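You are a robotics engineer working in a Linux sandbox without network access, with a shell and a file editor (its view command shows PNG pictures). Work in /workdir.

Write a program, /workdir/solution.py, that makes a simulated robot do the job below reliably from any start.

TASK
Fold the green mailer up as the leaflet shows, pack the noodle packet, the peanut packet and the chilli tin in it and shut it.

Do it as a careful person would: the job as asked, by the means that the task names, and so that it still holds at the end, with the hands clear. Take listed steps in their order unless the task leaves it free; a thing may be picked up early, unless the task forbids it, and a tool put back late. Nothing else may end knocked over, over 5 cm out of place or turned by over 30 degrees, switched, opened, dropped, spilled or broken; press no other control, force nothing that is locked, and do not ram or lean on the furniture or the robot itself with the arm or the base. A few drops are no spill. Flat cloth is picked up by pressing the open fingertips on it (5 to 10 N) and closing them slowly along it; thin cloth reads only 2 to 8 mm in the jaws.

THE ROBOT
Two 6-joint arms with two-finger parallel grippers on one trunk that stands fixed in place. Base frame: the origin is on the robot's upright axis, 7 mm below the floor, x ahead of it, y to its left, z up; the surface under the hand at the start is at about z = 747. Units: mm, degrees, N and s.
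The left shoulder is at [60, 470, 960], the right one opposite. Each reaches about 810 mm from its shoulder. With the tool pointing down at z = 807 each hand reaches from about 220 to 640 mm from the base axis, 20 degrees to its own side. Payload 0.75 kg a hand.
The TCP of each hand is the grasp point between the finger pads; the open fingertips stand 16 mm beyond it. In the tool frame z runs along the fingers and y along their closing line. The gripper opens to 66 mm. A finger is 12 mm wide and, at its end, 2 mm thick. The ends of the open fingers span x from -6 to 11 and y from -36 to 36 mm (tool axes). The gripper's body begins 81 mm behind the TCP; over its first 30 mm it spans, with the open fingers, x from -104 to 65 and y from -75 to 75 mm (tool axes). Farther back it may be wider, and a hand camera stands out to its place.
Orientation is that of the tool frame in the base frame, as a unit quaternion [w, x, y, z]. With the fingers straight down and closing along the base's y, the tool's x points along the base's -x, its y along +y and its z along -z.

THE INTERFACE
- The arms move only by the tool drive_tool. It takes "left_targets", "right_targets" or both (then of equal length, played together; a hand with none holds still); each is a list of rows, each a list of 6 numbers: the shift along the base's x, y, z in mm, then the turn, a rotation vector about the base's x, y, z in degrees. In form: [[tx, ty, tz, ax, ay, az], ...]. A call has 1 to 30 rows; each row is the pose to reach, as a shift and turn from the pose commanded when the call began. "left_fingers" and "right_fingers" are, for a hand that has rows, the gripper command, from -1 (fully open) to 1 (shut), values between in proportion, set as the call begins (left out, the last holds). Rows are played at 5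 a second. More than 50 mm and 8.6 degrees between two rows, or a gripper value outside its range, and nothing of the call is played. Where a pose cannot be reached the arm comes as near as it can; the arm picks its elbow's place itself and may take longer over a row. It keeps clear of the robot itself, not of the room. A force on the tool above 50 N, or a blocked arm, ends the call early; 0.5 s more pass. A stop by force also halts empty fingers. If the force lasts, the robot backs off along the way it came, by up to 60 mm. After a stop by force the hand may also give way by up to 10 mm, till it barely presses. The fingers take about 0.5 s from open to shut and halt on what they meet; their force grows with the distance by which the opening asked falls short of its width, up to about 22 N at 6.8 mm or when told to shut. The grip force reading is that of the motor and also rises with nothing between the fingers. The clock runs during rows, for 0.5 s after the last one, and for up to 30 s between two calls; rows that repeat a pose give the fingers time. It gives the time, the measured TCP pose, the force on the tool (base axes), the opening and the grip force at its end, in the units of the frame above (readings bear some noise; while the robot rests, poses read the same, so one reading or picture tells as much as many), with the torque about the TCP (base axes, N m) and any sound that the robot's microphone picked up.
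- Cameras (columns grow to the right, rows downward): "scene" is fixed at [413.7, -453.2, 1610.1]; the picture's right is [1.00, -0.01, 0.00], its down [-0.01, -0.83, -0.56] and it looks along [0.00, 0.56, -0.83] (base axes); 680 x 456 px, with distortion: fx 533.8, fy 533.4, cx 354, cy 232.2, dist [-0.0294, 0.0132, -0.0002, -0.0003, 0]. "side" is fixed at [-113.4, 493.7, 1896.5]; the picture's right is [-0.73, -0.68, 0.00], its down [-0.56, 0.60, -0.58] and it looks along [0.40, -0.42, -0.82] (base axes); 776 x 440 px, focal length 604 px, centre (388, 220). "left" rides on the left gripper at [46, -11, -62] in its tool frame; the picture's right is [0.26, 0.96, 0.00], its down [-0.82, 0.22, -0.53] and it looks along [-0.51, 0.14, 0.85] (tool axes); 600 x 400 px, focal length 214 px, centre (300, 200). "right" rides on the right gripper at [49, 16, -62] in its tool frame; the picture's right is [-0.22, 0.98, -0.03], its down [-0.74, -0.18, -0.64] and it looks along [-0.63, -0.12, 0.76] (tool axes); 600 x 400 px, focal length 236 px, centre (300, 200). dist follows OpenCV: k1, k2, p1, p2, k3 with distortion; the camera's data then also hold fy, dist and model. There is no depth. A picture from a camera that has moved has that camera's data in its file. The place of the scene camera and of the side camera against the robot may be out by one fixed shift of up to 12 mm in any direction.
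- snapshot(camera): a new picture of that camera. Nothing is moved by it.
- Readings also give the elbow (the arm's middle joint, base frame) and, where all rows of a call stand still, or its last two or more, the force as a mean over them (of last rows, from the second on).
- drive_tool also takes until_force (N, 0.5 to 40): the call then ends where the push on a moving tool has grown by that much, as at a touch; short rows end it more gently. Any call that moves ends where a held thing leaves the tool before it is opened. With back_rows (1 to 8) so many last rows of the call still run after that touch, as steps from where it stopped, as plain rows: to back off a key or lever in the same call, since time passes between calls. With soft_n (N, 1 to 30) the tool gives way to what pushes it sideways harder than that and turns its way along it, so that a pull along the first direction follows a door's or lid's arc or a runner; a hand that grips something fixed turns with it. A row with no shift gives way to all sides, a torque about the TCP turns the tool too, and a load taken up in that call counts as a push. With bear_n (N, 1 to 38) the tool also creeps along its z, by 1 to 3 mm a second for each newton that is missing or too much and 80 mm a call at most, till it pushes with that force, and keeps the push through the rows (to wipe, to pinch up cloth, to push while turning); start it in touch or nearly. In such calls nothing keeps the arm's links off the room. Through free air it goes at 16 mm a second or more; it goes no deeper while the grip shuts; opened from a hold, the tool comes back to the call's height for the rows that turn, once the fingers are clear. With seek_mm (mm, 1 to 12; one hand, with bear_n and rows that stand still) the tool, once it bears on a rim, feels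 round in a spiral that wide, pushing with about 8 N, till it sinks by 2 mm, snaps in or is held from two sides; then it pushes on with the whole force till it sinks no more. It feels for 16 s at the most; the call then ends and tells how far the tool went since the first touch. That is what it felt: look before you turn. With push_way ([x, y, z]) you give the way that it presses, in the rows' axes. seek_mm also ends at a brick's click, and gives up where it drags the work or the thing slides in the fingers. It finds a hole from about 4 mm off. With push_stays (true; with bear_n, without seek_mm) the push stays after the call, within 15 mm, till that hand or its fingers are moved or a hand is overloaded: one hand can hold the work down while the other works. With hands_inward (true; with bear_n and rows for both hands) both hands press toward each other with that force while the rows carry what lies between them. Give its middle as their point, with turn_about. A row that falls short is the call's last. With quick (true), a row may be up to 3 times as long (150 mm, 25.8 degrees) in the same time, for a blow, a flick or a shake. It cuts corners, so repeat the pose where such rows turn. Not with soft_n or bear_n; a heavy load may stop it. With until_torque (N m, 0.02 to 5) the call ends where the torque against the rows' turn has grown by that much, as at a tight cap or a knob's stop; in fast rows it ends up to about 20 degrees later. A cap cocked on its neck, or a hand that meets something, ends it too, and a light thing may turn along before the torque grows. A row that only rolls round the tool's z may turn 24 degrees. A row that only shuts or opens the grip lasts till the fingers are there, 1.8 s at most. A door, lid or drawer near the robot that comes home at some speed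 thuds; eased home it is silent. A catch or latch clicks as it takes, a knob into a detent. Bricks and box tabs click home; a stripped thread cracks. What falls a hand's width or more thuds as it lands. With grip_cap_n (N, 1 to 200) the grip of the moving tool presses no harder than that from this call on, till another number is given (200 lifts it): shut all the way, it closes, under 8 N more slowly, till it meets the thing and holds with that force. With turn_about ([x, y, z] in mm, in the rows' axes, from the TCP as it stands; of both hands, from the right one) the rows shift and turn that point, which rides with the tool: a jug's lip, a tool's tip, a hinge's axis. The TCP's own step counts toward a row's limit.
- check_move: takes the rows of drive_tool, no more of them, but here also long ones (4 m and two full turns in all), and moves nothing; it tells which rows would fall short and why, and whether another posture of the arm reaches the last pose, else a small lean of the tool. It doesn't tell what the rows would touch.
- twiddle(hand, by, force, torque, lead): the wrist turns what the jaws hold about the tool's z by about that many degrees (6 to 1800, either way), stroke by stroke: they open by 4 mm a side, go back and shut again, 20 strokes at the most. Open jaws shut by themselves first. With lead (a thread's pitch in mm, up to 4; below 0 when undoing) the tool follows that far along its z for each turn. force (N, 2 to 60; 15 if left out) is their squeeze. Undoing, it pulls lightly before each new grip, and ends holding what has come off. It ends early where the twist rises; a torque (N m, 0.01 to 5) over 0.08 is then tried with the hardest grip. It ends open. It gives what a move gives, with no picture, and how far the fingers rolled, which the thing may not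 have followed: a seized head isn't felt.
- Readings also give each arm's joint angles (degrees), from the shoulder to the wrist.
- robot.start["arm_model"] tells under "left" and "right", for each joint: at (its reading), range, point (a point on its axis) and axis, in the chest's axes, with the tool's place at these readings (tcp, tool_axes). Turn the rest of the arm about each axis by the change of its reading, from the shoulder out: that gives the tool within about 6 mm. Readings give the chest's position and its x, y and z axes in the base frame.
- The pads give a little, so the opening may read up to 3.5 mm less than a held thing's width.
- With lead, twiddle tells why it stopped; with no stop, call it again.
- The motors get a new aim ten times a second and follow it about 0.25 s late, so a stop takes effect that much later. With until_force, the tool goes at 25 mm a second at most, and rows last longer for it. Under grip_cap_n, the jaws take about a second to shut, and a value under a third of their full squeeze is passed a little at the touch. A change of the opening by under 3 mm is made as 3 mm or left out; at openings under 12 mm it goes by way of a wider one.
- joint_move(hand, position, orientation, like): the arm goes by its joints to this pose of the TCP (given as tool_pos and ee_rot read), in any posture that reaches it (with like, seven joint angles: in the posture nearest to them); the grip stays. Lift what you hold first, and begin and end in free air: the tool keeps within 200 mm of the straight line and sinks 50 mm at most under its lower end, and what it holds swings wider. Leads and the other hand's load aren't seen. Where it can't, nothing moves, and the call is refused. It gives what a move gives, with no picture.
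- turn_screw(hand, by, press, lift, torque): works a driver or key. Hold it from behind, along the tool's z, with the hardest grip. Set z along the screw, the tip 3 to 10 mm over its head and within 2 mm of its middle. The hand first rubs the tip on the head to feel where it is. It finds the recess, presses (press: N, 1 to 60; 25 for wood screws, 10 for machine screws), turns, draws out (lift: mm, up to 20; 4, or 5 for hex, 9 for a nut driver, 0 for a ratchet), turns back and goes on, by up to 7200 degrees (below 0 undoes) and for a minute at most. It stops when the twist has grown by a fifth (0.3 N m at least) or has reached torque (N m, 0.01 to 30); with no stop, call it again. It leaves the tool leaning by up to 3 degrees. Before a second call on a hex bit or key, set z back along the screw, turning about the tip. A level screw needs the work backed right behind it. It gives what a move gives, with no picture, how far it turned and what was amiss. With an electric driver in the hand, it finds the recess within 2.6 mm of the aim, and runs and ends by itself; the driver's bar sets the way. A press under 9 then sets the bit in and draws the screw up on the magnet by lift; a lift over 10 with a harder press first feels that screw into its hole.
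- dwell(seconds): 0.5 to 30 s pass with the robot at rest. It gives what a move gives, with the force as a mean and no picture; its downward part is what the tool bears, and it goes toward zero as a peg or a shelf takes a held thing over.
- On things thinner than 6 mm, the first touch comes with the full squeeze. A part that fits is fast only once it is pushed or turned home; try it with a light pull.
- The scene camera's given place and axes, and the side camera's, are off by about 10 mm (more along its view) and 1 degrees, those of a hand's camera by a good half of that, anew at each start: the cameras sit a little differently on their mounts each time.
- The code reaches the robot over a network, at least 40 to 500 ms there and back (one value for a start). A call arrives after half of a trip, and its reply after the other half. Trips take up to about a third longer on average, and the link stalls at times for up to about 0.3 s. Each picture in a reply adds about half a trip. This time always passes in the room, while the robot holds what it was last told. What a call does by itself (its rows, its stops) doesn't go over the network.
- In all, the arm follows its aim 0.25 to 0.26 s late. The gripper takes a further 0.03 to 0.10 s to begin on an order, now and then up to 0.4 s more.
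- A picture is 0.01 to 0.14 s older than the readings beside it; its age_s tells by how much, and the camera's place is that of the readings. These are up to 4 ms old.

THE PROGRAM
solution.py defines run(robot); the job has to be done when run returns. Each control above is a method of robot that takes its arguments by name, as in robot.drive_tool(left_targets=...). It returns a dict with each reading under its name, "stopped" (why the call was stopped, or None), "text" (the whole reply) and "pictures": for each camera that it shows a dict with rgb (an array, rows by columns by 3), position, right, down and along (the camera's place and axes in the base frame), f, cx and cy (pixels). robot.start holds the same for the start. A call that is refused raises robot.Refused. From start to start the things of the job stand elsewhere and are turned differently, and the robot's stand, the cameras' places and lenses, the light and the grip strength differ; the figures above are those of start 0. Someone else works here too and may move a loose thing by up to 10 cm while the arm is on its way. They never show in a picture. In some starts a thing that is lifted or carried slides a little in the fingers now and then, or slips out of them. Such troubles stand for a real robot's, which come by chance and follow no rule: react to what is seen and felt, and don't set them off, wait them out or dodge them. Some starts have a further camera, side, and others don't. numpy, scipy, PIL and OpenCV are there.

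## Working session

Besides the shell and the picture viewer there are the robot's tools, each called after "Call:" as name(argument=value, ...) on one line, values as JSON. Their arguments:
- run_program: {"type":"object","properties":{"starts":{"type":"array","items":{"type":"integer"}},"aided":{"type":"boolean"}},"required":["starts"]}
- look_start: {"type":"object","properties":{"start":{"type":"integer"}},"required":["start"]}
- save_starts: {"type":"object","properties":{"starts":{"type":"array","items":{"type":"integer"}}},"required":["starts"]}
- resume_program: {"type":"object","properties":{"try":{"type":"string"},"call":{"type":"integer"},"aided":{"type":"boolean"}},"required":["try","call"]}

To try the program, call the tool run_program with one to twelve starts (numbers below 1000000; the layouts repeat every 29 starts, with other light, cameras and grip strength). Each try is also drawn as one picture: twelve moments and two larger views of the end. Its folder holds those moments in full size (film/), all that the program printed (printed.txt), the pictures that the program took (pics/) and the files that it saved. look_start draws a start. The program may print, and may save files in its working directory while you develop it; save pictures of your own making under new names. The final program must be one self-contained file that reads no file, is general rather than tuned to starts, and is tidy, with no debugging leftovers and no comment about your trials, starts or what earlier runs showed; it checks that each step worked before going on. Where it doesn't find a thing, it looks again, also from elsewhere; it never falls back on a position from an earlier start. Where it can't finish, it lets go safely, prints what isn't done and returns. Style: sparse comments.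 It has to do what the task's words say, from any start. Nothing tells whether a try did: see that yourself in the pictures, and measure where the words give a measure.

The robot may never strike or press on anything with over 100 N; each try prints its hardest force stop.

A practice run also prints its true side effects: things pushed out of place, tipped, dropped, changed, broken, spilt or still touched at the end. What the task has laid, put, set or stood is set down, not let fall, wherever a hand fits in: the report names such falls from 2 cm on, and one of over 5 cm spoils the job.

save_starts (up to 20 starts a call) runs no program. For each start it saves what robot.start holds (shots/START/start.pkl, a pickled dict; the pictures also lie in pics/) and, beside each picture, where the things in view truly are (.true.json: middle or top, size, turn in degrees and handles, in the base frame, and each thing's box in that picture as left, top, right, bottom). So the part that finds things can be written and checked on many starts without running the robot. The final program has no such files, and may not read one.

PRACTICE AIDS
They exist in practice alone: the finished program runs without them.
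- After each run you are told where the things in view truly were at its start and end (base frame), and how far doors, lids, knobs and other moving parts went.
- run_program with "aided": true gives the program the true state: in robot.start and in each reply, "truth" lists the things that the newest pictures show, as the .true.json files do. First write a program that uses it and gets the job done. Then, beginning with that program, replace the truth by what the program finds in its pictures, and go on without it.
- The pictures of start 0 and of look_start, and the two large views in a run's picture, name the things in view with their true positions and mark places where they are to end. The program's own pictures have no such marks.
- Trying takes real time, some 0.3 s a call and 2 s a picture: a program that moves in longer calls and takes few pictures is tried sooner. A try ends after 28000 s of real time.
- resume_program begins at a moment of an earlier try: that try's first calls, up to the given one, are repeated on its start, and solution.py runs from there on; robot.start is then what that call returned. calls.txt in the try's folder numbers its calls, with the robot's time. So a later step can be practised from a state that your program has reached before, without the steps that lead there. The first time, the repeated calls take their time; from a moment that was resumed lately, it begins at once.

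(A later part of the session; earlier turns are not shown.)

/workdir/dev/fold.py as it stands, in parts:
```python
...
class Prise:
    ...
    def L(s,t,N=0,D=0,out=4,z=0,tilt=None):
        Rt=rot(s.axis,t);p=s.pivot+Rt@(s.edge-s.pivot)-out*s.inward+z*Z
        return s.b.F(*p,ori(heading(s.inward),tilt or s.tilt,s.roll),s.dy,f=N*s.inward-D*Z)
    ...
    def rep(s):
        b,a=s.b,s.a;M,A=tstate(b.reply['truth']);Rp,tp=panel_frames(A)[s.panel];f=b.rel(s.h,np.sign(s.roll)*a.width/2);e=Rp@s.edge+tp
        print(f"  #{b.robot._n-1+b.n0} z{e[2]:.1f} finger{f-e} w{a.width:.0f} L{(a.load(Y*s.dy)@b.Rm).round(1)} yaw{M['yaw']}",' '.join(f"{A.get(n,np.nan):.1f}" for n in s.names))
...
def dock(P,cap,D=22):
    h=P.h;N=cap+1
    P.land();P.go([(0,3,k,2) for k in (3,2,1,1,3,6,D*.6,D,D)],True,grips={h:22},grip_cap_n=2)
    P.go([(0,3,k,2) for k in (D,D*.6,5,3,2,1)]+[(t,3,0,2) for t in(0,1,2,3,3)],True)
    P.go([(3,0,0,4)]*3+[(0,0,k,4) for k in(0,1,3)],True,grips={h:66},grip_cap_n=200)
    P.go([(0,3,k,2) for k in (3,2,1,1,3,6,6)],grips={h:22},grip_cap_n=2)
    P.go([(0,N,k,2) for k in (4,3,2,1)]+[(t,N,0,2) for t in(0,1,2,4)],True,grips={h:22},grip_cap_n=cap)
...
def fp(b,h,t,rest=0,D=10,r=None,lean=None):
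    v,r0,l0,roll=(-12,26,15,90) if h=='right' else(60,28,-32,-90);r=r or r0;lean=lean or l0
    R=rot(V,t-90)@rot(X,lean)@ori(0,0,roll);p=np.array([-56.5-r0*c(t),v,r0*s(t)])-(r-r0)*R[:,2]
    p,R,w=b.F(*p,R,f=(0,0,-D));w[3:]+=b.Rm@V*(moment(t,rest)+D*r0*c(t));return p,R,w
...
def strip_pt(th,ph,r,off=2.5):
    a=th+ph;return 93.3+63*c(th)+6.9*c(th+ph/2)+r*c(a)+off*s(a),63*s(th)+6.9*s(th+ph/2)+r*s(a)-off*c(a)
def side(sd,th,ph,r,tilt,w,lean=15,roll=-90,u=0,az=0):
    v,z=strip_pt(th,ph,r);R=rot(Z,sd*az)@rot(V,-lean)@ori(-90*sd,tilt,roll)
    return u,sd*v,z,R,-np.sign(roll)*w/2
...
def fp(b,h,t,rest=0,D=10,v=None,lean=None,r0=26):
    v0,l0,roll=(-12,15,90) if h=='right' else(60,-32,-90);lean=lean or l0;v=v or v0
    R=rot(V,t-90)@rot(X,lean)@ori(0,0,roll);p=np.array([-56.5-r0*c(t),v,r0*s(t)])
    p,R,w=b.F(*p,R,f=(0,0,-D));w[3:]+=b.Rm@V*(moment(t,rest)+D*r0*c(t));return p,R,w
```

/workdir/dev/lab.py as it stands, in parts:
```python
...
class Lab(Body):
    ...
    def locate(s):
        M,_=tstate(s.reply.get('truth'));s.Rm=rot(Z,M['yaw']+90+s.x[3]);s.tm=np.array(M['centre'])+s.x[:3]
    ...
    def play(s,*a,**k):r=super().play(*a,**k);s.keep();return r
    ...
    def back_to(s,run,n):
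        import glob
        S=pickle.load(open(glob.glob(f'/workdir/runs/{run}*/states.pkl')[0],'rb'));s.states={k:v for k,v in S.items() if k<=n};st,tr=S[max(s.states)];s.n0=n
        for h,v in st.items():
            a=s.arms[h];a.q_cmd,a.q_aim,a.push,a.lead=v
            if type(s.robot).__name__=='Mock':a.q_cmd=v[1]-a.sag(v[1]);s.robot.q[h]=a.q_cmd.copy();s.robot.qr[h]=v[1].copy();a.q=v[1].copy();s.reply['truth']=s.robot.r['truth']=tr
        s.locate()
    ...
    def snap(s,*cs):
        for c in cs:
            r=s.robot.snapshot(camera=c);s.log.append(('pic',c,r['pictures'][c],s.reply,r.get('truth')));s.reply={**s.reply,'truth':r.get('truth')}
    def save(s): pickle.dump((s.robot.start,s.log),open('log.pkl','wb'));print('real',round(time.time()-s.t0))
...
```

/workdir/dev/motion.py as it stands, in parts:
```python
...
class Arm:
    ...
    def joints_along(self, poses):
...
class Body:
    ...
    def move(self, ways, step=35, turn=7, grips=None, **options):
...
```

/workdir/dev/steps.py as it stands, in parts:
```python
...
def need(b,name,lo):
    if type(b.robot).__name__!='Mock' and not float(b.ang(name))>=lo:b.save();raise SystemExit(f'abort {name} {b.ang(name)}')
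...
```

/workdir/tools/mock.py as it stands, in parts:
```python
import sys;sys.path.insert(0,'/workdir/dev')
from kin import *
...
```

View /workdir/view/a.png

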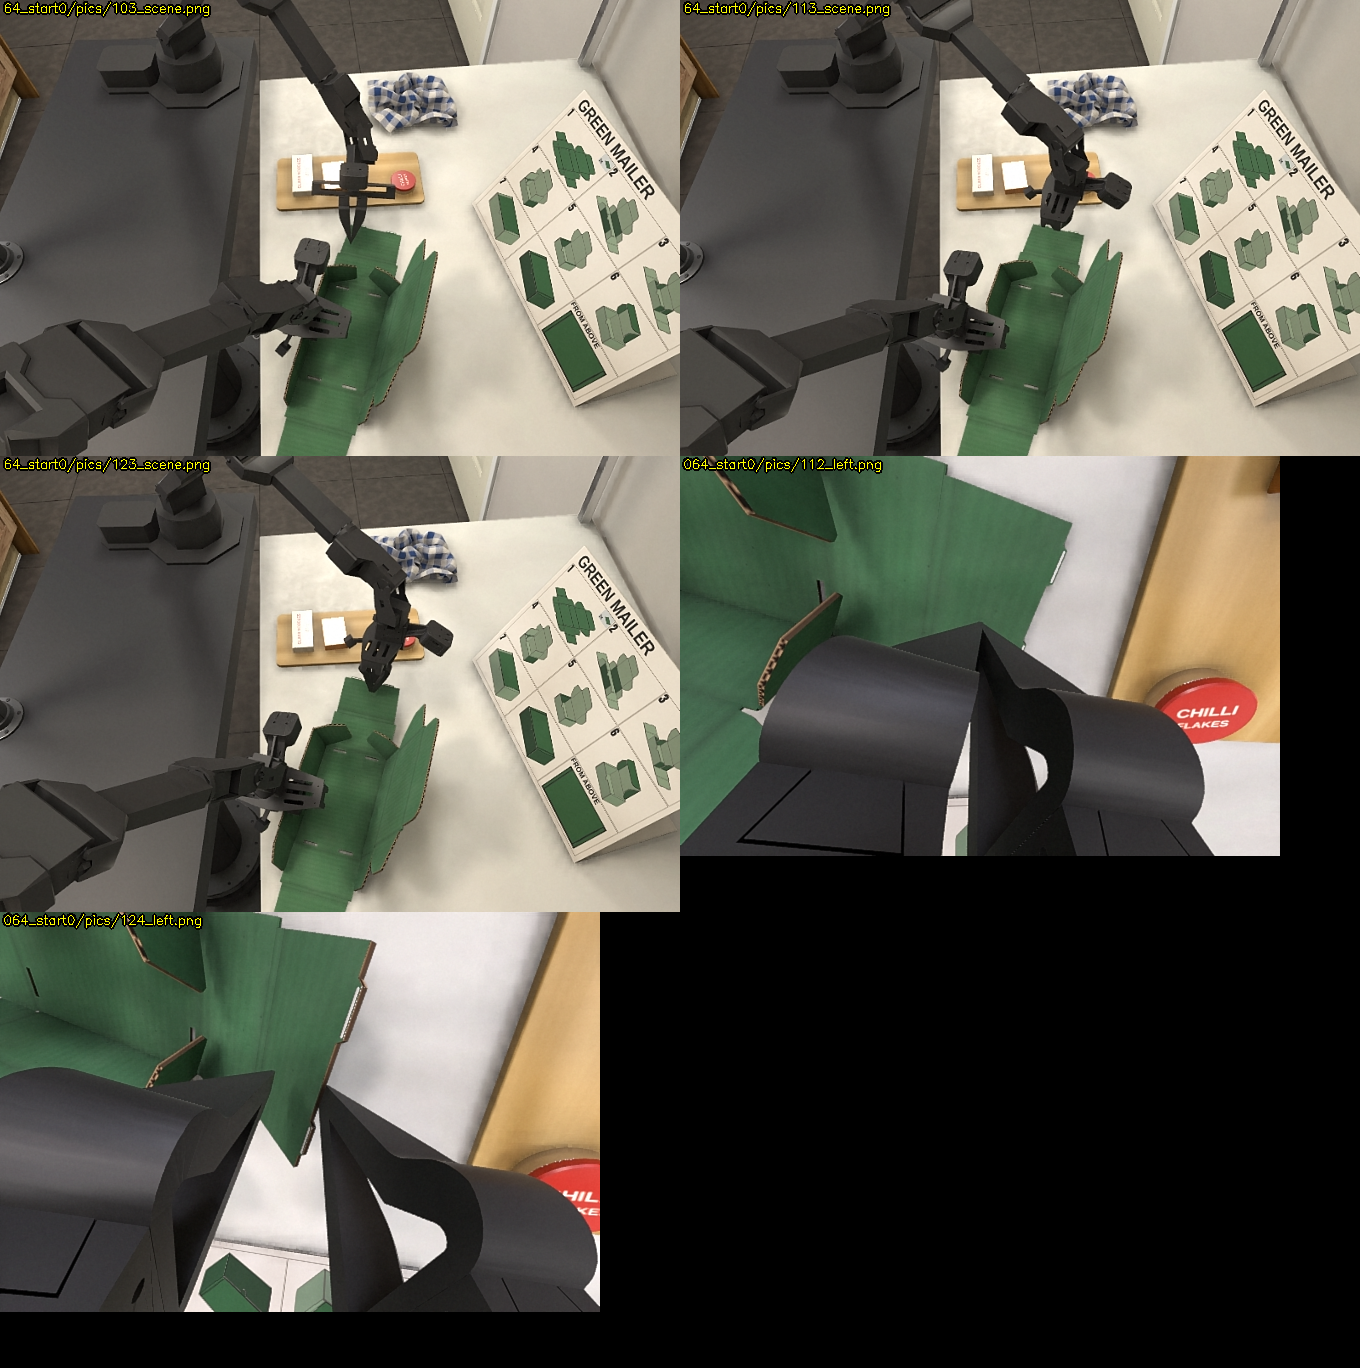

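```bash
cd /workdir && cat >> dev/fold.py <<'EOF'
def sedge(sd,th,ph,r,tilt,w=22,roll=90,off=1.6):
    v,z=strip_pt(th,ph,r,off);return 0,sd*v,z,ori(-90*sd,tilt,roll),np.sign(roll)*w/2
EOF
cat > solution.py <<'EOF'
import sys; sys.path.insert(0,'/workdir/dev')
from fold import *
def run(robot):
    b=Lab(robot);F=b.F;h='right';g='left';R=[h];G=[g];b.back_to('064',91);a=b.arms[h];o=b.arms[g];b.snap('scene');b.locate();b.dy[g]=11
    b.move({g:[F(*sedge(1,*S)) for S in[(22,30,58,15),(30,36,56,12),(40,44,54,5),(50,52,52,0),(60,60,52,0)]+[(62,62,52,0)]*10],h:[fp(b,h,76,59,D=D,v=-35) for D in(10,14,18)]},step=12);b.rep('up')
    b.move({g:[F(*sedge(1,*S)) for S in[(50,45,54,0),(40,32,58,0),(30,20,66,0),(30,15,80,0)]]},step=12,grip_cap_n=200);b.rep('rest',G);b.locate();b.snap('scene');need(b,'outerL',18)
    def go(*S,n=1):
        b.dy[g]=-S[-1][4]/2;b.move({g:[F(*side(1,*k,15,90)) for k in S+S[-1:]*n]},step=12,grips={g:S[-1][4]});b.rep(str(S[-1][:2]),G)
    go((30,0,85,25,30),(20,0,70,50,30));go((22,10,35,50,30),(40,35,33,52,30));go((60,55,33,52,66),(75,62,33,50,66));b.move({h:[fp(b,h,90,59,D=18,v=-35)]});b.locate()
    go((88,70,33,50,66));b.snap('scene');go((90,95,34,40,58));go((90,120,36,25,46));b.snap('scene');go((90,150,38,8,30));b.snap('scene',g)
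    b.save()
EOF
./mk
```

```text
Traceback (most recent call last):
  File "/workdir/tools/mock.py", line 47, in <module>
    with contextlib.redirect_stdout(io.StringIO()): runpy.run_path('/workdir/solution.py')['run'](m)
                                                    ~~~~~~~~~~~~~~~~~~~~~~~~~~~~~~~~~~~~~~~~~~~~~^^^
  File "/workdir/dev/motion.py", line 86, in joints_along
    raise Stuck(f"the {self.side} hand does not reach {np.round(p)}")
motion.Stuck: the left hand does not reach [415.  -7. 855.]
```

```bash
cd /workdir && cat >> dev/fold.py <<'EOF'
def sedge(sd,th,ph,r,tilt,lean=15,w=22,roll=90,off=1.6):
    v,z=strip_pt(th,ph,r,off);return 0,sd*v,z,rot(V,-lean)@ori(-90*sd,tilt,roll),np.sign(roll)*w/2
EOF
sed -i 's/\[(22,30,58,15),(30,36,56,12),(40,44,54,5),(50,52,52,0),(60,60,52,0)\]+\[(62,62,52,0)\]/[(22,30,58,15,0),(30,36,56,12,2),(40,44,54,8,5),(50,52,52,8,10),(60,60,52,10)]+[(62,62,52,10)]/; s/(50,45,54,0),(40,32,58,0),(30,20,66,0),(30,15,80,0)/(50,45,54,10),(40,32,58,10),(30,20,66,10),(30,15,80,10)/' solution.py && ./mk
```

```text
ok 16 #11l.hands:-5 #13l.hands:-5
```

```bash
cd /workdir && sed -i 's/v=-35/v=v0/g; s/b.dy\[g\]=11/b.dy[g]=11;v0=-44 if mock(b) else b.rel(h)[1];b.rep("0")/' solution.py && ./mk
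```

```text
ok 16 #13l.hands:-3
```

Call:
resume_program(try="064_start0", call=91, aided=true)

```text
start 0: the program crashed; ended at 179 s after 4 calls; force stops 0; side effects: kit box front is still touched; picture: runs/065_start0/film.png
truly, at the start (base frame, mm): green mailer middle [368.0, -96.0, 749.0], turned -99.0 degrees; noodle packet middle [299.0, 245.0, 764.0], turned 94.0 degrees; green mailer inside top [372.0, -96.0, 750.0], turned -99.0 degrees; peanut packet middle [365.0, 238.0, 764.0], turned 97.0 degrees; chilli tin middle [504.0, 223.0, 764.0], turned 102.0 degrees; small goods board middle [394.0, 239.0, 751.0], turned -87.0 degrees; green mailer front wall middle [282.0, -81.0, 749.0], turned to 0.0 degrees (shut 90.0, open 0.0); green mailer left front ear middle [302.0, 32.0, 749.0], turned to -0.0 degrees (shut 90.0, open 0.0); green mailer left inner wall middle [400.0, 96.0, 749.0], turned to 0.0 degrees (shut 90.0, open 0.0); green mailer left outer wall middle [389.0, 28.0, 749.0], turned to -0.0 degrees (shut 90.0, open 0.0); green mailer left wall top middle [394.0, 62.0, 749.0], turned to 0.0 degrees (shut 90.0, open 0.0); green mailer right front ear middle [264.0, -195.0, 749.0], turned to -0.0 degrees (shut 90.0, open 0.0); green mailer right outer wall middle [348.0, -219.0, 749.0], turned to -0.0 degrees (shut 90.0, open 0.0); green mailer back wall middle [455.0, -110.0, 749.0], turned to -0.0 degrees (shut 90.0, open 0.0); green mailer left back ear middle [472.0, 3.0, 749.0], turned to 0.0 degrees (shut 90.0, open 0.0); green mailer right wall top middle [342.0, -253.0, 749.0], turned to 0.0 degrees (shut 90.0, open 0.0)
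truly, at the end (base frame, mm): green mailer middle [368.0, -127.0, 749.0], turned -107.0 degrees; noodle packet middle [299.0, 245.0, 764.0], turned 94.0 degrees; green mailer inside top [372.0, -128.0, 750.0], turned -107.0 degrees; peanut packet middle [365.0, 238.0, 764.0], turned 97.0 degrees; chilli tin middle [504.0, 223.0, 764.0], turned 102.0 degrees; green mailer front wall middle [304.0, -107.0, 778.0], turned to 70.2 degrees (shut 90.0, open 0.0); green mailer right front ear middle [270.0, -216.0, 777.0], turned to 0.0 degrees (shut 90.0, open 0.0); green mailer left inner wall middle [427.0, 58.0, 752.0], turned to -0.4 degrees (shut 90.0, open 0.0); green mailer right outer wall middle [331.0, -246.0, 749.0], turned to 0.0 degrees (shut 90.0, open 0.0); green mailer left wall top middle [416.0, 26.0, 751.0], turned to -0.8 degrees (shut 90.0, open 0.0); green mailer back wall middle [432.0, -147.0, 779.0], turned to 71.4 degrees (shut 90.0, open 0.0); green mailer right wall top middle [320.0, -279.0, 749.0], turned to 0.0 degrees (shut 90.0, open 0.0); green mailer left front ear middle [355.0, -18.0, 785.0], turned to 66.5 degrees (shut 90.0, open 0.0); green mailer left outer wall middle [406.0, -8.0, 750.0], turned to 2.2 degrees (shut 90.0, open 0.0); green mailer left back ear middle [441.0, -44.0, 785.0], turned to 64.3 degrees (shut 90.0, open 0.0); green mailer left lid wing middle [490.0, -55.0, 861.0], turned to 0.0 degrees (shut 90.0, open 0.0)
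truly, parts that move: green mailer front wall turns from 90 (shut) to 0 (open) degrees: 0 at the start, 0 to 88.3 on the way, 70.2 at the end; green mailer left front ear turns from 90 (shut) to 0 (open) degrees: -0 at the start, -0 to 66.9 on the way, 66.5 at the end; green mailer left inner wall turns from 90 (shut) to 0 (open) degrees: 0 at the start, -0.4 to 11.3 on the way, -0.4 at the end; green mailer left outer wall turns from 90 (shut) to 0 (open) degrees: -0 at the start, -0 to 17.5 on the way, 2.2 at the end; green mailer left wall top turns from 90 (shut) to 0 (open) degrees: 0 at the start, -0.8 to 12.3 on the way, -0.8 at the end; green mailer right front ear turns from 90 (shut) to 0 (open) degrees: -0 at the start, -0 to -0 on the way, 0 at the end; green mailer right outer wall turns from 90 (shut) to 0 (open) degrees: -0 at the start, -0 to -0 on the way, 0 at the end; green mailer back wall turns from 90 (shut) to 0 (open) degrees: -0 at the start, -0 to 72.9 on the way, 71.4 at the end
0        #92 l[  2.5 204.8  60.2] e[-1.9 -6.5  0.1] F[12 -4 -3] L[-1 -2  3] w23 r[-62.9 -35.2  19.4] e[-3.5 -4.3 -6. ] F[-1 -3 -1] L[  3   8 -11] w4 M[ 381 -114  749] -106/0 back=72 bearL=64 fearL=67 front=72 innerL=11 outerL=18 topL=12
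up       #93 l[ -0.3  94.6 108.3] e[-0.3 -0.2  1.8] F[-10   9  -1] L[-1  1  0] w22 r[-68.3 -51.8   4.4] e[ -5.5 -16.5 -20.9] F[ 0 -1  6] L[ 0  0 -4] w4 M[ 369 -127  749] -107/0 back=71 bearL=64 fearL=66 front=70 outerL=2
rest     #94 l[  0.2 211.   90.1] e[ 0.2 -0.1 -1.1] F[ 9 -7 -2] L[-2  1  2] w22 M[ 368 -127  749] -107/0 back=71 bearL=64 fearL=66 front=70 outerL=2
real 22
abort outerL 2
```

```bash
cd /workdir && cat >> dev/fold.py <<'EOF'
class Solo(Prise):
    def go(s,S,quiet=False,**k):
        s.b.play({s.h:s.a.joints_along([s.L(*x) for x in S])},**k)
        if not quiet:s.rep()
EOF
cat > solution.py <<'EOF'
import sys; sys.path.insert(0,'/workdir/dev')
from fold import *
def run(robot):
    b=Lab(robot);F=b.F;h='right';g='left';R=[h];G=[g];b.back_to('064',81);a=b.arms[h];o=b.arms[g];b.snap('scene')
    b.move({h:[fp(b,h,78,59,D=D,v=-45) for D in(13,16)]});b.rep('16',R);b.locate()
    P=Solo(b,g,'innerL',(0,224.6),7,90,['outerL','topL','innerL','fearL','bearL','back'],'outerL');dock(P,3)
    P.go([(t,4,0,2,0,7+max(0,t-6)*.6) for t in(5,6,8,10,12,14,16,18,20,22,24)]);b.rep('24');need(b,'outerL',10)
    b.dy[g]=11;b.locate()
    b.move({g:[F(*sedge(1,*S)) for S in[(22,30,58,15,0),(30,36,56,12,2),(40,44,54,8,5)]]},step=12,grip_cap_n=200);b.rep('40',G);need(b,'outerL',18)
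    b.move({g:[F(*sedge(1,*S)) for S in[(50,52,52,8,10),(60,60,52,10)]+[(62,62,52,10)]*10]},step=12);b.rep('up',G)
    b.move({g:[F(*sedge(1,*S)) for S in[(50,45,54,10),(40,32,58,10),(30,20,66,10),(30,15,80,10)]]},step=12);b.rep('rest',G);b.locate();b.snap('scene');need(b,'outerL',18)
    def go(*S,n=1):
        b.dy[g]=-S[-1][4]/2;b.move({g:[F(*side(1,*k,15,90)) for k in S+S[-1:]*n]},step=12,grips={g:S[-1][4]});b.rep(str(S[-1][:2]),G)
    go((30,0,85,25,30),(20,0,70,50,30));go((22,10,35,50,30),(40,35,33,52,30));go((60,55,33,52,66),(75,62,33,50,66));b.move({h:[fp(b,h,90,59,D=16,v=-45)]});b.locate();b.rep('90',R)
    go((88,70,33,50,66));b.snap('scene');go((90,95,34,40,58));go((90,120,36,25,46));b.snap('scene');go((90,150,38,8,30));b.snap('scene',g)
    b.save()
EOF
./mk
```

```text
ok 25 #22l.hands:-2
```

Call:
resume_program(try="064_start0", call=81, aided=true)

```text
start 0: the program crashed; ended at 173 s after 10 calls; force stops 0; side effects: kit box front is still touched; picture: runs/066_start0/film.png
truly, at the start (base frame, mm): green mailer middle [368.0, -96.0, 749.0], turned -99.0 degrees; noodle packet middle [299.0, 245.0, 764.0], turned 94.0 degrees; green mailer inside top [372.0, -96.0, 750.0], turned -99.0 degrees; peanut packet middle [365.0, 238.0, 764.0], turned 97.0 degrees; chilli tin middle [504.0, 223.0, 764.0], turned 102.0 degrees; small goods board middle [394.0, 239.0, 751.0], turned -87.0 degrees; green mailer front wall middle [282.0, -81.0, 749.0], turned to 0.0 degrees (shut 90.0, open 0.0); green mailer left front ear middle [302.0, 32.0, 749.0], turned to -0.0 degrees (shut 90.0, open 0.0); green mailer left inner wall middle [400.0, 96.0, 749.0], turned to 0.0 degrees (shut 90.0, open 0.0); green mailer left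 outer wall middle [389.0, 28.0, 749.0], turned to -0.0 degrees (shut 90.0, open 0.0); green mailer left wall top middle [394.0, 62.0, 749.0], turned to 0.0 degrees (shut 90.0, open 0.0); green mailer right front ear middle [264.0, -195.0, 749.0], turned to -0.0 degrees (shut 90.0, open 0.0); green mailer right outer wall middle [348.0, -219.0, 749.0], turned to -0.0 degrees (shut 90.0, open 0.0); green mailer back wall middle [455.0, -110.0, 749.0], turned to -0.0 degrees (shut 90.0, open 0.0); green mailer left back ear middle [472.0, 3.0, 749.0], turned to 0.0 degrees (shut 90.0, open 0.0); green mailer right wall top middle [342.0, -253.0, 749.0], turned to 0.0 degrees (shut 90.0, open 0.0)
truly, at the end (base frame, mm): green mailer middle [394.0, -100.0, 749.0], turned -108.0 degrees; noodle packet middle [299.0, 245.0, 764.0], turned 94.0 degrees; green mailer inside top [398.0, -101.0, 750.0], turned -108.0 degrees; peanut packet middle [365.0, 238.0, 764.0], turned 97.0 degrees; chilli tin middle [504.0, 223.0, 764.0], turned 102.0 degrees; green mailer front wall middle [331.0, -79.0, 778.0], turned to 71.2 degrees (shut 90.0, open 0.0); green mailer right front ear middle [296.0, -189.0, 777.0], turned to 0.0 degrees (shut 90.0, open 0.0); green mailer left lid wing middle [514.0, -29.0, 862.0], turned to 0.0 degrees (shut 90.0, open 0.0); green mailer left back ear middle [467.0, -18.0, 784.0], turned to 64.4 degrees (shut 90.0, open 0.0); green mailer left front ear middle [383.0, 9.0, 785.0], turned to 66.6 degrees (shut 90.0, open 0.0); green mailer right outer wall middle [355.0, -219.0, 749.0], turned to 0.0 degrees (shut 90.0, open 0.0); green mailer left wall top middle [444.0, 52.0, 752.0], turned to 6.1 degrees (shut 90.0, open 0.0); green mailer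 left outer wall middle [433.0, 19.0, 750.0], turned to 2.4 degrees (shut 90.0, open 0.0); green mailer left inner wall middle [454.0, 84.0, 758.0], turned to 1.0 degrees (shut 90.0, open 0.0); green mailer right wall top middle [344.0, -252.0, 749.0], turned to 0.0 degrees (shut 90.0, open 0.0); green mailer back wall middle [457.0, -121.0, 779.0], turned to 72.1 degrees (shut 90.0, open 0.0)
truly, parts that move: green mailer front wall turns from 90 (shut) to 0 (open) degrees: 0 at the start, 0 to 88.3 on the way, 71.2 at the end; green mailer left front ear turns from 90 (shut) to 0 (open) degrees: -0 at the start, -0 to 66.9 on the way, 66.6 at the end; green mailer left inner wall turns from 90 (shut) to 0 (open) degrees: 0 at the start, 0 to 15.3 on the way, 1 at the end; green mailer left outer wall turns from 90 (shut) to 0 (open) degrees: -0 at the start, -0 to 13.9 on the way, 2.4 at the end; green mailer left wall top turns from 90 (shut) to 0 (open) degrees: 0 at the start, 0 to 21.5 on the way, 6.1 at the end; green mailer right front ear turns from 90 (shut) to 0 (open) degrees: -0 at the start, -0 to -0 on the way, 0 at the end; green mailer right outer wall turns from 90 (shut) to 0 (open) degrees: -0 at the start, -0 to -0 on the way, 0 at the end; green mailer back wall turns from 90 (shut) to 0 (open) degrees: -0 at the start, -0 to 72.9 on the way, 72.1 at the end
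16       #83 r[-64.2 -42.7  28.2] e[-2.2  2.3  2.7] F[-2 -8 29] L[  0  -3 -18] w3 M[393 -97 749] -106/0 back=72 bearL=64 fearL=67 front=72
  #88 z2.9 finger[-10.4  -1.7  -3.5] w55 L[-1.9 -1.9 -2.6] yaw-108.0 0.1 1.2 1.2 66.6 64.4 72.1
  #90 z66.6 finger[-9.7 -1.2 -6.6] w34 L[-0.6 -2.5 -0.5] yaw-108.0 13.9 21.5 15.3 66.6 64.4 72.1
24       #90 l[ -0.8 210.6  55.1] e[-0.9 -4.7  1.7] F[11 -2 -3] L[-1 -3  0] w34 r[-66.1 -45.2  27.4] e[-1.5  1.6  1.9] F[-2 -4 28] L[  0  -1 -19] w3 M[ 394 -100  749] -108/0 back=72 bearL=64 fearL=67 front=71 innerL=15 outerL=14 topL=22
40       #91 l[ -0.9 151.  101.5] e[-1.  -1.1  1.4] F[-12   8  -1] L[ 1  0 -1] w22 M[ 394 -100  749] -108/0 back=72 bearL=64 fearL=67 front=71 innerL=1 outerL=2 topL=6
real 48
abort outerL 2
```

```bash
cd /workdir && cat > solution.py <<'EOF'
import sys; sys.path.insert(0,'/workdir/dev')
from fold import *
def run(robot):
    b=Lab(robot);F=b.F;h='right';g='left';R=[h];G=[g];b.back_to('066',90);a=b.arms[h];o=b.arms[g];b.snap('scene')
    w=34;b.dy[g]=w/2;b.locate()
    def E(t,r,tilt,lean):return F(0,93.3+r*c(t),r*s(t),rot(V,-lean)@ori(-90,tilt,90),w/2)
    b.move({g:[E(34,111,25,0),E(45,107,38,0),E(60,104,40,0)]},step=12,grips={g:w},grip_cap_n=200);b.rep('60',G);need(b,'outerL',18)
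    b.move({g:[E(75,104,40,5),E(90,104,40,10)]+[E(100,104,40,10)]*10},step=12);b.rep('up',G)
    b.move({g:[E(85,110,40,10),E(65,116,35,10),E(45,120,30,10),E(35,145,25,10)]},step=12);b.rep('rest',G);b.locate();b.snap('scene');need(b,'outerL',18)
    def go(*S,n=1):
        b.dy[g]=-S[-1][4]/2;b.move({g:[F(*side(1,*k,15,90)) for k in S+S[-1:]*n]},step=12,grips={g:S[-1][4]});b.rep(str(S[-1][:2]),G)
    go((30,0,85,25,30),(20,0,70,50,30));go((22,10,35,50,30),(40,35,33,52,30));go((60,55,33,52,66),(75,62,33,50,66));b.move({h:[fp(b,h,92,59,D=16,v=-45)]});b.locate();b.rep('90',R)
    go((88,70,33,50,66));b.snap('scene');go((90,95,34,40,58));go((90,120,36,25,46));b.snap('scene');go((90,150,38,8,30));b.snap('scene',g)
    b.save()
EOF
./mk
```

```text
ok 17 #12l.hands:-2 #14l.hands:-2
```

Call:
resume_program(try="066_start0", call=90, aided=true)

```text
start 0: the program ran to its end; ended at 195 s after 17 calls; force stops 0; side effects: kit box front is still touched; kit box left inner is still touched; picture: runs/067_start0/film.png
truly, at the start (base frame, mm): green mailer middle [368.0, -96.0, 749.0], turned -99.0 degrees; noodle packet middle [299.0, 245.0, 764.0], turned 94.0 degrees; green mailer inside top [372.0, -96.0, 750.0], turned -99.0 degrees; peanut packet middle [365.0, 238.0, 764.0], turned 97.0 degrees; chilli tin middle [504.0, 223.0, 764.0], turned 102.0 degrees; small goods board middle [394.0, 239.0, 751.0], turned -87.0 degrees; green mailer front wall middle [282.0, -81.0, 749.0], turned to 0.0 degrees (shut 90.0, open 0.0); green mailer left front ear middle [302.0, 32.0, 749.0], turned to -0.0 degrees (shut 90.0, open 0.0); green mailer left inner wall middle [400.0, 96.0, 749.0], turned to 0.0 degrees (shut 90.0, open 0.0);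 green mailer left outer wall middle [389.0, 28.0, 749.0], turned to -0.0 degrees (shut 90.0, open 0.0); green mailer left wall top middle [394.0, 62.0, 749.0], turned to 0.0 degrees (shut 90.0, open 0.0); green mailer right front ear middle [264.0, -195.0, 749.0], turned to -0.0 degrees (shut 90.0, open 0.0); green mailer right outer wall middle [348.0, -219.0, 749.0], turned to -0.0 degrees (shut 90.0, open 0.0); green mailer back wall middle [455.0, -110.0, 749.0], turned to -0.0 degrees (shut 90.0, open 0.0); green mailer left back ear middle [472.0, 3.0, 749.0], turned to 0.0 degrees (shut 90.0, open 0.0); green mailer right wall top middle [342.0, -253.0, 749.0], turned to 0.0 degrees (shut 90.0, open 0.0)
truly, at the end (base frame, mm): green mailer middle [400.0, -101.0, 749.0], turned -108.0 degrees; noodle packet middle [299.0, 245.0, 764.0], turned 94.0 degrees; green mailer inside top [404.0, -102.0, 750.0], turned -108.0 degrees; peanut packet middle [365.0, 238.0, 764.0], turned 97.0 degrees; chilli tin middle [504.0, 223.0, 764.0], turned 102.0 degrees; green mailer left wall top middle [429.0, -13.0, 815.0], turned to 37.6 degrees (shut 90.0, open 0.0); green mailer left inner wall middle [421.0, -36.0, 796.0], turned to 96.8 degrees (shut 90.0, open 0.0); green mailer left outer wall middle [429.0, -12.0, 780.0], turned to 88.6 degrees (shut 90.0, open 0.0); green mailer left back ear middle [470.0, -29.0, 786.0], turned to 88.8 degrees (shut 90.0, open 0.0); green mailer front wall middle [347.0, -83.0, 780.0], turned to 91.4 degrees (shut 90.0, open 0.0); green mailer left front ear middle [399.0, -6.0, 778.0], turned to 89.4 degrees (shut 90.0, open 0.0); green mailer right front ear middle [311.0, -193.0, 779.0], turned to 0.0 degrees (shut 90.0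, open 0.0); green mailer left lid wing middle [525.0, -32.0, 860.0], turned to 0.0 degrees (shut 90.0, open 0.0); green mailer right outer wall middle [360.0, -220.0, 749.0], turned to 0.0 degrees (shut 90.0, open 0.0); green mailer back wall middle [464.0, -122.0, 779.0], turned to 69.8 degrees (shut 90.0, open 0.0); green mailer right wall top middle [349.0, -253.0, 749.0], turned to 0.0 degrees (shut 90.0, open 0.0)
truly, parts that move: green mailer front wall turns from 90 (shut) to 0 (open) degrees: 0 at the start, 0 to 91.4 on the way, 91.4 at the end; green mailer left front ear turns from 90 (shut) to 0 (open) degrees: -0 at the start, -0 to 90.1 on the way, 89.4 at the end; green mailer left inner wall turns from 90 (shut) to 0 (open) degrees: 0 at the start, 0 to 96.8 on the way, 96.8 at the end; green mailer left outer wall turns from 90 (shut) to 0 (open) degrees: -0 at the start, -0 to 90.4 on the way, 88.6 at the end; green mailer left wall top turns from 90 (shut) to 0 (open) degrees: 0 at the start, 0 to 64.6 on the way, 37.6 at the end; green mailer right front ear turns from 90 (shut) to 0 (open) degrees: -0 at the start, -0 to -0 on the way, 0 at the end; green mailer right outer wall turns from 90 (shut) to 0 (open) degrees: -0 at the start, -0 to -0 on the way, 0 at the end; green mailer back wall turns from 90 (shut) to 0 (open) degrees: -0 at the start, -0 to 72.2 on the way, 69.8 at the end
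60       #92 l[  3.2 150.8  90.6] e[3.2 5.5 0.5] F[-11   6   0] L[ 2 -3 -2] w34 M[ 394 -100  749] -108/0 back=70 bearL=69 fearL=69 front=71 innerL=11 outerL=46 topL=19
up       #93 l[  3.6  79.2 104.6] e[3.5 4.  2.1] F[-10   7   1] L[-1  0  1] w34 M[ 394 -100  749] -108/0 back=70 bearL=89 fearL=89 front=71 innerL=8 outerL=90 topL=15
rest     #94 l[ -1.5 212.7  81.3] e[-1.5  0.7 -1.9] F[ 8 -3 -4] L[-2  1  1] w34 M[ 394 -100  749] -108/0 back=70 bearL=65 fearL=67 front=71 innerL=2 outerL=41 topL=8
(20, 0)  #96 l[  0.6 225.6  46.9] e[ 0.6 -0.   1.3] F[-9  0  4] L[-2  1  0] w30 M[ 394 -100  749] -108/0 back=70 bearL=64 fearL=67 front=71 innerL=2 outerL=40 topL=7
(40, 35) #97 l[  0.2 155.9  77.2] e[ 0.2 -0.3 -0.4] F[ 3  0 -4] L[ 0  0 -1] w30 M[ 394 -100  749] -108/0 back=70 bearL=71 fearL=72 front=71 innerL=2 outerL=50 topL=8
(75, 62) #98 l[ 2.4 88.9 92.1] e[2.4 3.6 0.3] F[-9  5  2] L[ 0 -1  0] w66 M[ 394 -100  749] -108/0 back=70 bearL=90 fearL=90 front=71 innerL=4 outerL=90 topL=11
90       #99 r[-55.7 -44.8  28.5] e[0.6 1.5 2.5] F[-4 -9 28] L[ -1   0 -13] w2 M[395 -99 749] -108/0 back=70 bearL=90 fearL=90 front=91 innerL=5 outerL=90 topL=13
(88, 70) #100 l[ 8.6 72.5 85.9] e[ 8.6 10.5  2.4] F[-11   9   5] L[-2 -1  0] w66 M[ 397 -100  749] -109/0 back=70 bearL=94 fearL=90 front=91 innerL=14 outerL=90 topL=34
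(90, 95) #102 l[ 9.3 63.  73.5] e[9.3 8.9 6.2] F[0 4 0] L[-1 -2 -4] w58 M[ 397 -100  749] -109/0 back=70 bearL=102 fearL=90 front=91 innerL=14 outerL=90 topL=65
(90, 120) #103 l[ 4.4 52.9 60.3] e[ 4.4 -2.   9.6] F[-8  6  5] L[-3  2 -1] w46 M[ 397 -100  749] -109/0 back=70 bearL=98 fearL=90 front=91 innerL=55 outerL=90 topL=52
(90, 150) #105 l[11.7 68.3 50.8] e[11.6  2.8 17.6] F[-11  13  10] L[ 2 -3 -7] w32 M[ 400 -101  749] -108/0 back=70 bearL=89 fearL=89 front=91 innerL=96 outerL=88 topL=38
real 67
```

```bash
cd /workdir && cat > solution.py <<'EOF'
import sys; sys.path.insert(0,'/workdir/dev')
from fold import *
def run(robot):
    b=Lab(robot);F=b.F;h='right';g='left';R=[h];G=[g];b.back_to('067',105);a=b.arms[h];o=b.arms[g];b.snap('scene');b.locate()
    def go(*S,n=1,w=None,f=(0,0,0)):
        b.dy[g]=-S[-1][4]/2;b.move({g:[F(*side(1,*k,15,90),f=f) for k in S+S[-1:]*n]},step=12,grips={g:S[-1][4] if w is None else w});b.rep(str(S[-1][:2]),G)
    go((90,165,36,3,22),n=3);go((90,180,36,0,12),n=5,w=0);b.snap('scene',g,'scene');go((90,180,36,0,12),n=8,w=0,f=(0,0,-12));go((90,180,36,0,12),n=8,w=0,f=(0,0,-24));b.snap('scene',g)
    b.save()
EOF
./mk
```

```text
ok 10
```

Call:
resume_program(try="067_start0", call=105, aided=true)

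```text
start 0: the program ran to its end; ended at 203 s after 10 calls; force stops 0; side effects: kit box front is still touched; kit box left side is still touched; kit box left inner is still touched; picture: runs/068_start0/film.png
truly, at the start (base frame, mm): green mailer middle [368.0, -96.0, 749.0], turned -99.0 degrees; noodle packet middle [299.0, 245.0, 764.0], turned 94.0 degrees; green mailer inside top [372.0, -96.0, 750.0], turned -99.0 degrees; peanut packet middle [365.0, 238.0, 764.0], turned 97.0 degrees; chilli tin middle [504.0, 223.0, 764.0], turned 102.0 degrees; small goods board middle [394.0, 239.0, 751.0], turned -87.0 degrees; green mailer front wall middle [282.0, -81.0, 749.0], turned to 0.0 degrees (shut 90.0, open 0.0); green mailer left front ear middle [302.0, 32.0, 749.0], turned to -0.0 degrees (shut 90.0, open 0.0); green mailer left inner wall middle [400.0, 96.0, 749.0], turned to 0.0 degrees (shut 90.0, open 0.0); green mailer left outer wall middle [389.0, 28.0, 749.0], turned to -0.0 degrees (shut 90.0, open 0.0); green mailer left wall top middle [394.0, 62.0, 749.0], turned to 0.0 degrees (shut 90.0, open 0.0); green mailer right front ear middle [264.0, -195.0, 749.0], turned to -0.0 degrees (shut 90.0, open 0.0); green mailer right outer wall middle [348.0, -219.0, 749.0], turned to -0.0 degrees (shut 90.0, open 0.0); green mailer back wall middle [455.0, -110.0, 749.0], turned to -0.0 degrees (shut 90.0, open 0.0); green mailer left back ear middle [472.0, 3.0, 749.0], turned to 0.0 degrees (shut 90.0, open 0.0); green mailer right wall top middle [342.0, -253.0, 749.0], turned to 0.0 degrees (shut 90.0, open 0.0)
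truly, at the end (base frame, mm): green mailer middle [415.0, -99.0, 749.0], turned -101.0 degrees; noodle packet middle [299.0, 245.0, 764.0], turned 94.0 degrees; green mailer inside top [419.0, -100.0, 750.0], turned -101.0 degrees; chilli tin middle [504.0, 223.0, 764.0], turned 102.0 degrees; green mailer left wall top middle [433.0, -9.0, 815.0], turned to 30.3 degrees (shut 90.0, open 0.0); green mailer left inner wall middle [429.0, -30.0, 794.0], turned to 109.3 degrees (shut 90.0, open 0.0); green mailer left outer wall middle [433.0, -7.0, 781.0], turned to 89.2 degrees (shut 90.0, open 0.0); green mailer left back ear middle [474.0, -19.0, 786.0], turned to 89.2 degrees (shut 90.0, open 0.0); green mailer front wall middle [357.0, -88.0, 780.0], turned to 85.4 degrees (shut 90.0, open 0.0); green mailer left front ear middle [399.0, -4.0, 781.0], turned to 89.4 degrees (shut 90.0, open 0.0); green mailer right front ear middle [335.0, -201.0, 779.0], turned to 0.0 degrees (shut 90.0, open 0.0); green mailer left lid wing middle [529.0, -14.0, 861.0], turned to 0.0 degrees (shut 90.0, open 0.0); green mailer right outer wall middle [391.0, -222.0, 749.0], turned to 0.0 degrees (shut 90.0, open 0.0); green mailer back wall middle [481.0, -112.0, 779.0], turned to 70.8 degrees (shut 90.0, open 0.0); green mailer lid middle [508.0, -118.0, 860.0], turned to 0.4 degrees (shut 90.0, open 0.0); green mailer right wall top middle [384.0, -256.0, 749.0], turned to 0.0 degrees (shut 90.0, open 0.0)
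truly, parts that move: green mailer front wall turns from 90 (shut) to 0 (open) degrees: 0 at the start, 0 to 91.4 on the way, 85.4 at the end; green mailer left front ear turns from 90 (shut) to 0 (open) degrees: -0 at the start, -0 to 90.1 on the way, 89.4 at the end; green mailer left inner wall turns from 90 (shut) to 0 (open) degrees: 0 at the start, 0 to 109.3 on the way, 109.3 at the end; green mailer left outer wall turns from 90 (shut) to 0 (open) degrees: -0 at the start, -0 to 90.4 on the way, 89.2 at the end; green mailer left wall top turns from 90 (shut) to 0 (open) degrees: 0 at the start, 0 to 64.6 on the way, 30.3 at the end; green mailer right front ear turns from 90 (shut) to 0 (open) degrees: -0 at the start, -0 to -0 on the way, 0 at the end; green mailer right outer wall turns from 90 (shut) to 0 (open) degrees: -0 at the start, -0 to -0 on the way, 0 at the end; green mailer back wall turns from 90 (shut) to 0 (open) degrees: -0 at the start, -0 to 72.1 on the way, 70.8 at the end
(90, 165) #107 l[16.  79.2 54.3] e[15.9  4.5 24.5] F[-12  16  13] L[-8  4  1] w26 M[ 409 -100  749] -104/0 back=70 bearL=89 fearL=89 front=87 innerL=104 outerL=89 topL=33
(90, 180) #108 l[19.  86.5 55.1] e[18.9  2.6 28. ] F[-10  16  15] L[-8  4  8] w20 M[415 -99 749] -101/0 back=70 bearL=89 fearL=89 front=85 innerL=108 outerL=89 topL=31
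(90, 180) #112 l[18.8 86.5 55.2] e[18.8  2.6 28.2] F[ 3  4 30] L[-9  5 -4] w20 M[415 -99 749] -101/0 back=70 bearL=89 fearL=89 front=85 innerL=109 outerL=89 topL=30
(90, 180) #113 l[18.9 86.5 55.2] e[18.8  2.6 28.1] F[ 1  6 45] L[ -9   5 -16] w20 M[415 -99 749] -101/0 back=71 bearL=89 fearL=89 front=85 innerL=109 outerL=89 topL=30
real 25
```

```bash
cd /workdir && ls runs/068_start0/pics; python3 - <<'EOF'
import cv2,glob,numpy as np
f=sorted(glob.glob('runs/068_start0/pics/*png'))
a=cv2.imread([x for x in f if 'scene' in x][-1])[130:400,250:500];a=cv2.resize(a,None,fx=2,fy=2,interpolation=cv2.INTER_CUBIC)
l=cv2.imread([x for x in f if 'left' in x][-1]);l=cv2.resize(l,(810,540))
cv2.imwrite('view/a.png',np.hstack([a,l]))
EOF
```

```text
145_scene.json
145_scene.png
148_scene.json
148_scene.png
149_left.json
149_left.png
150_scene.json
150_scene.png
153_scene.json
153_scene.png
154_left.json
154_left.png
```

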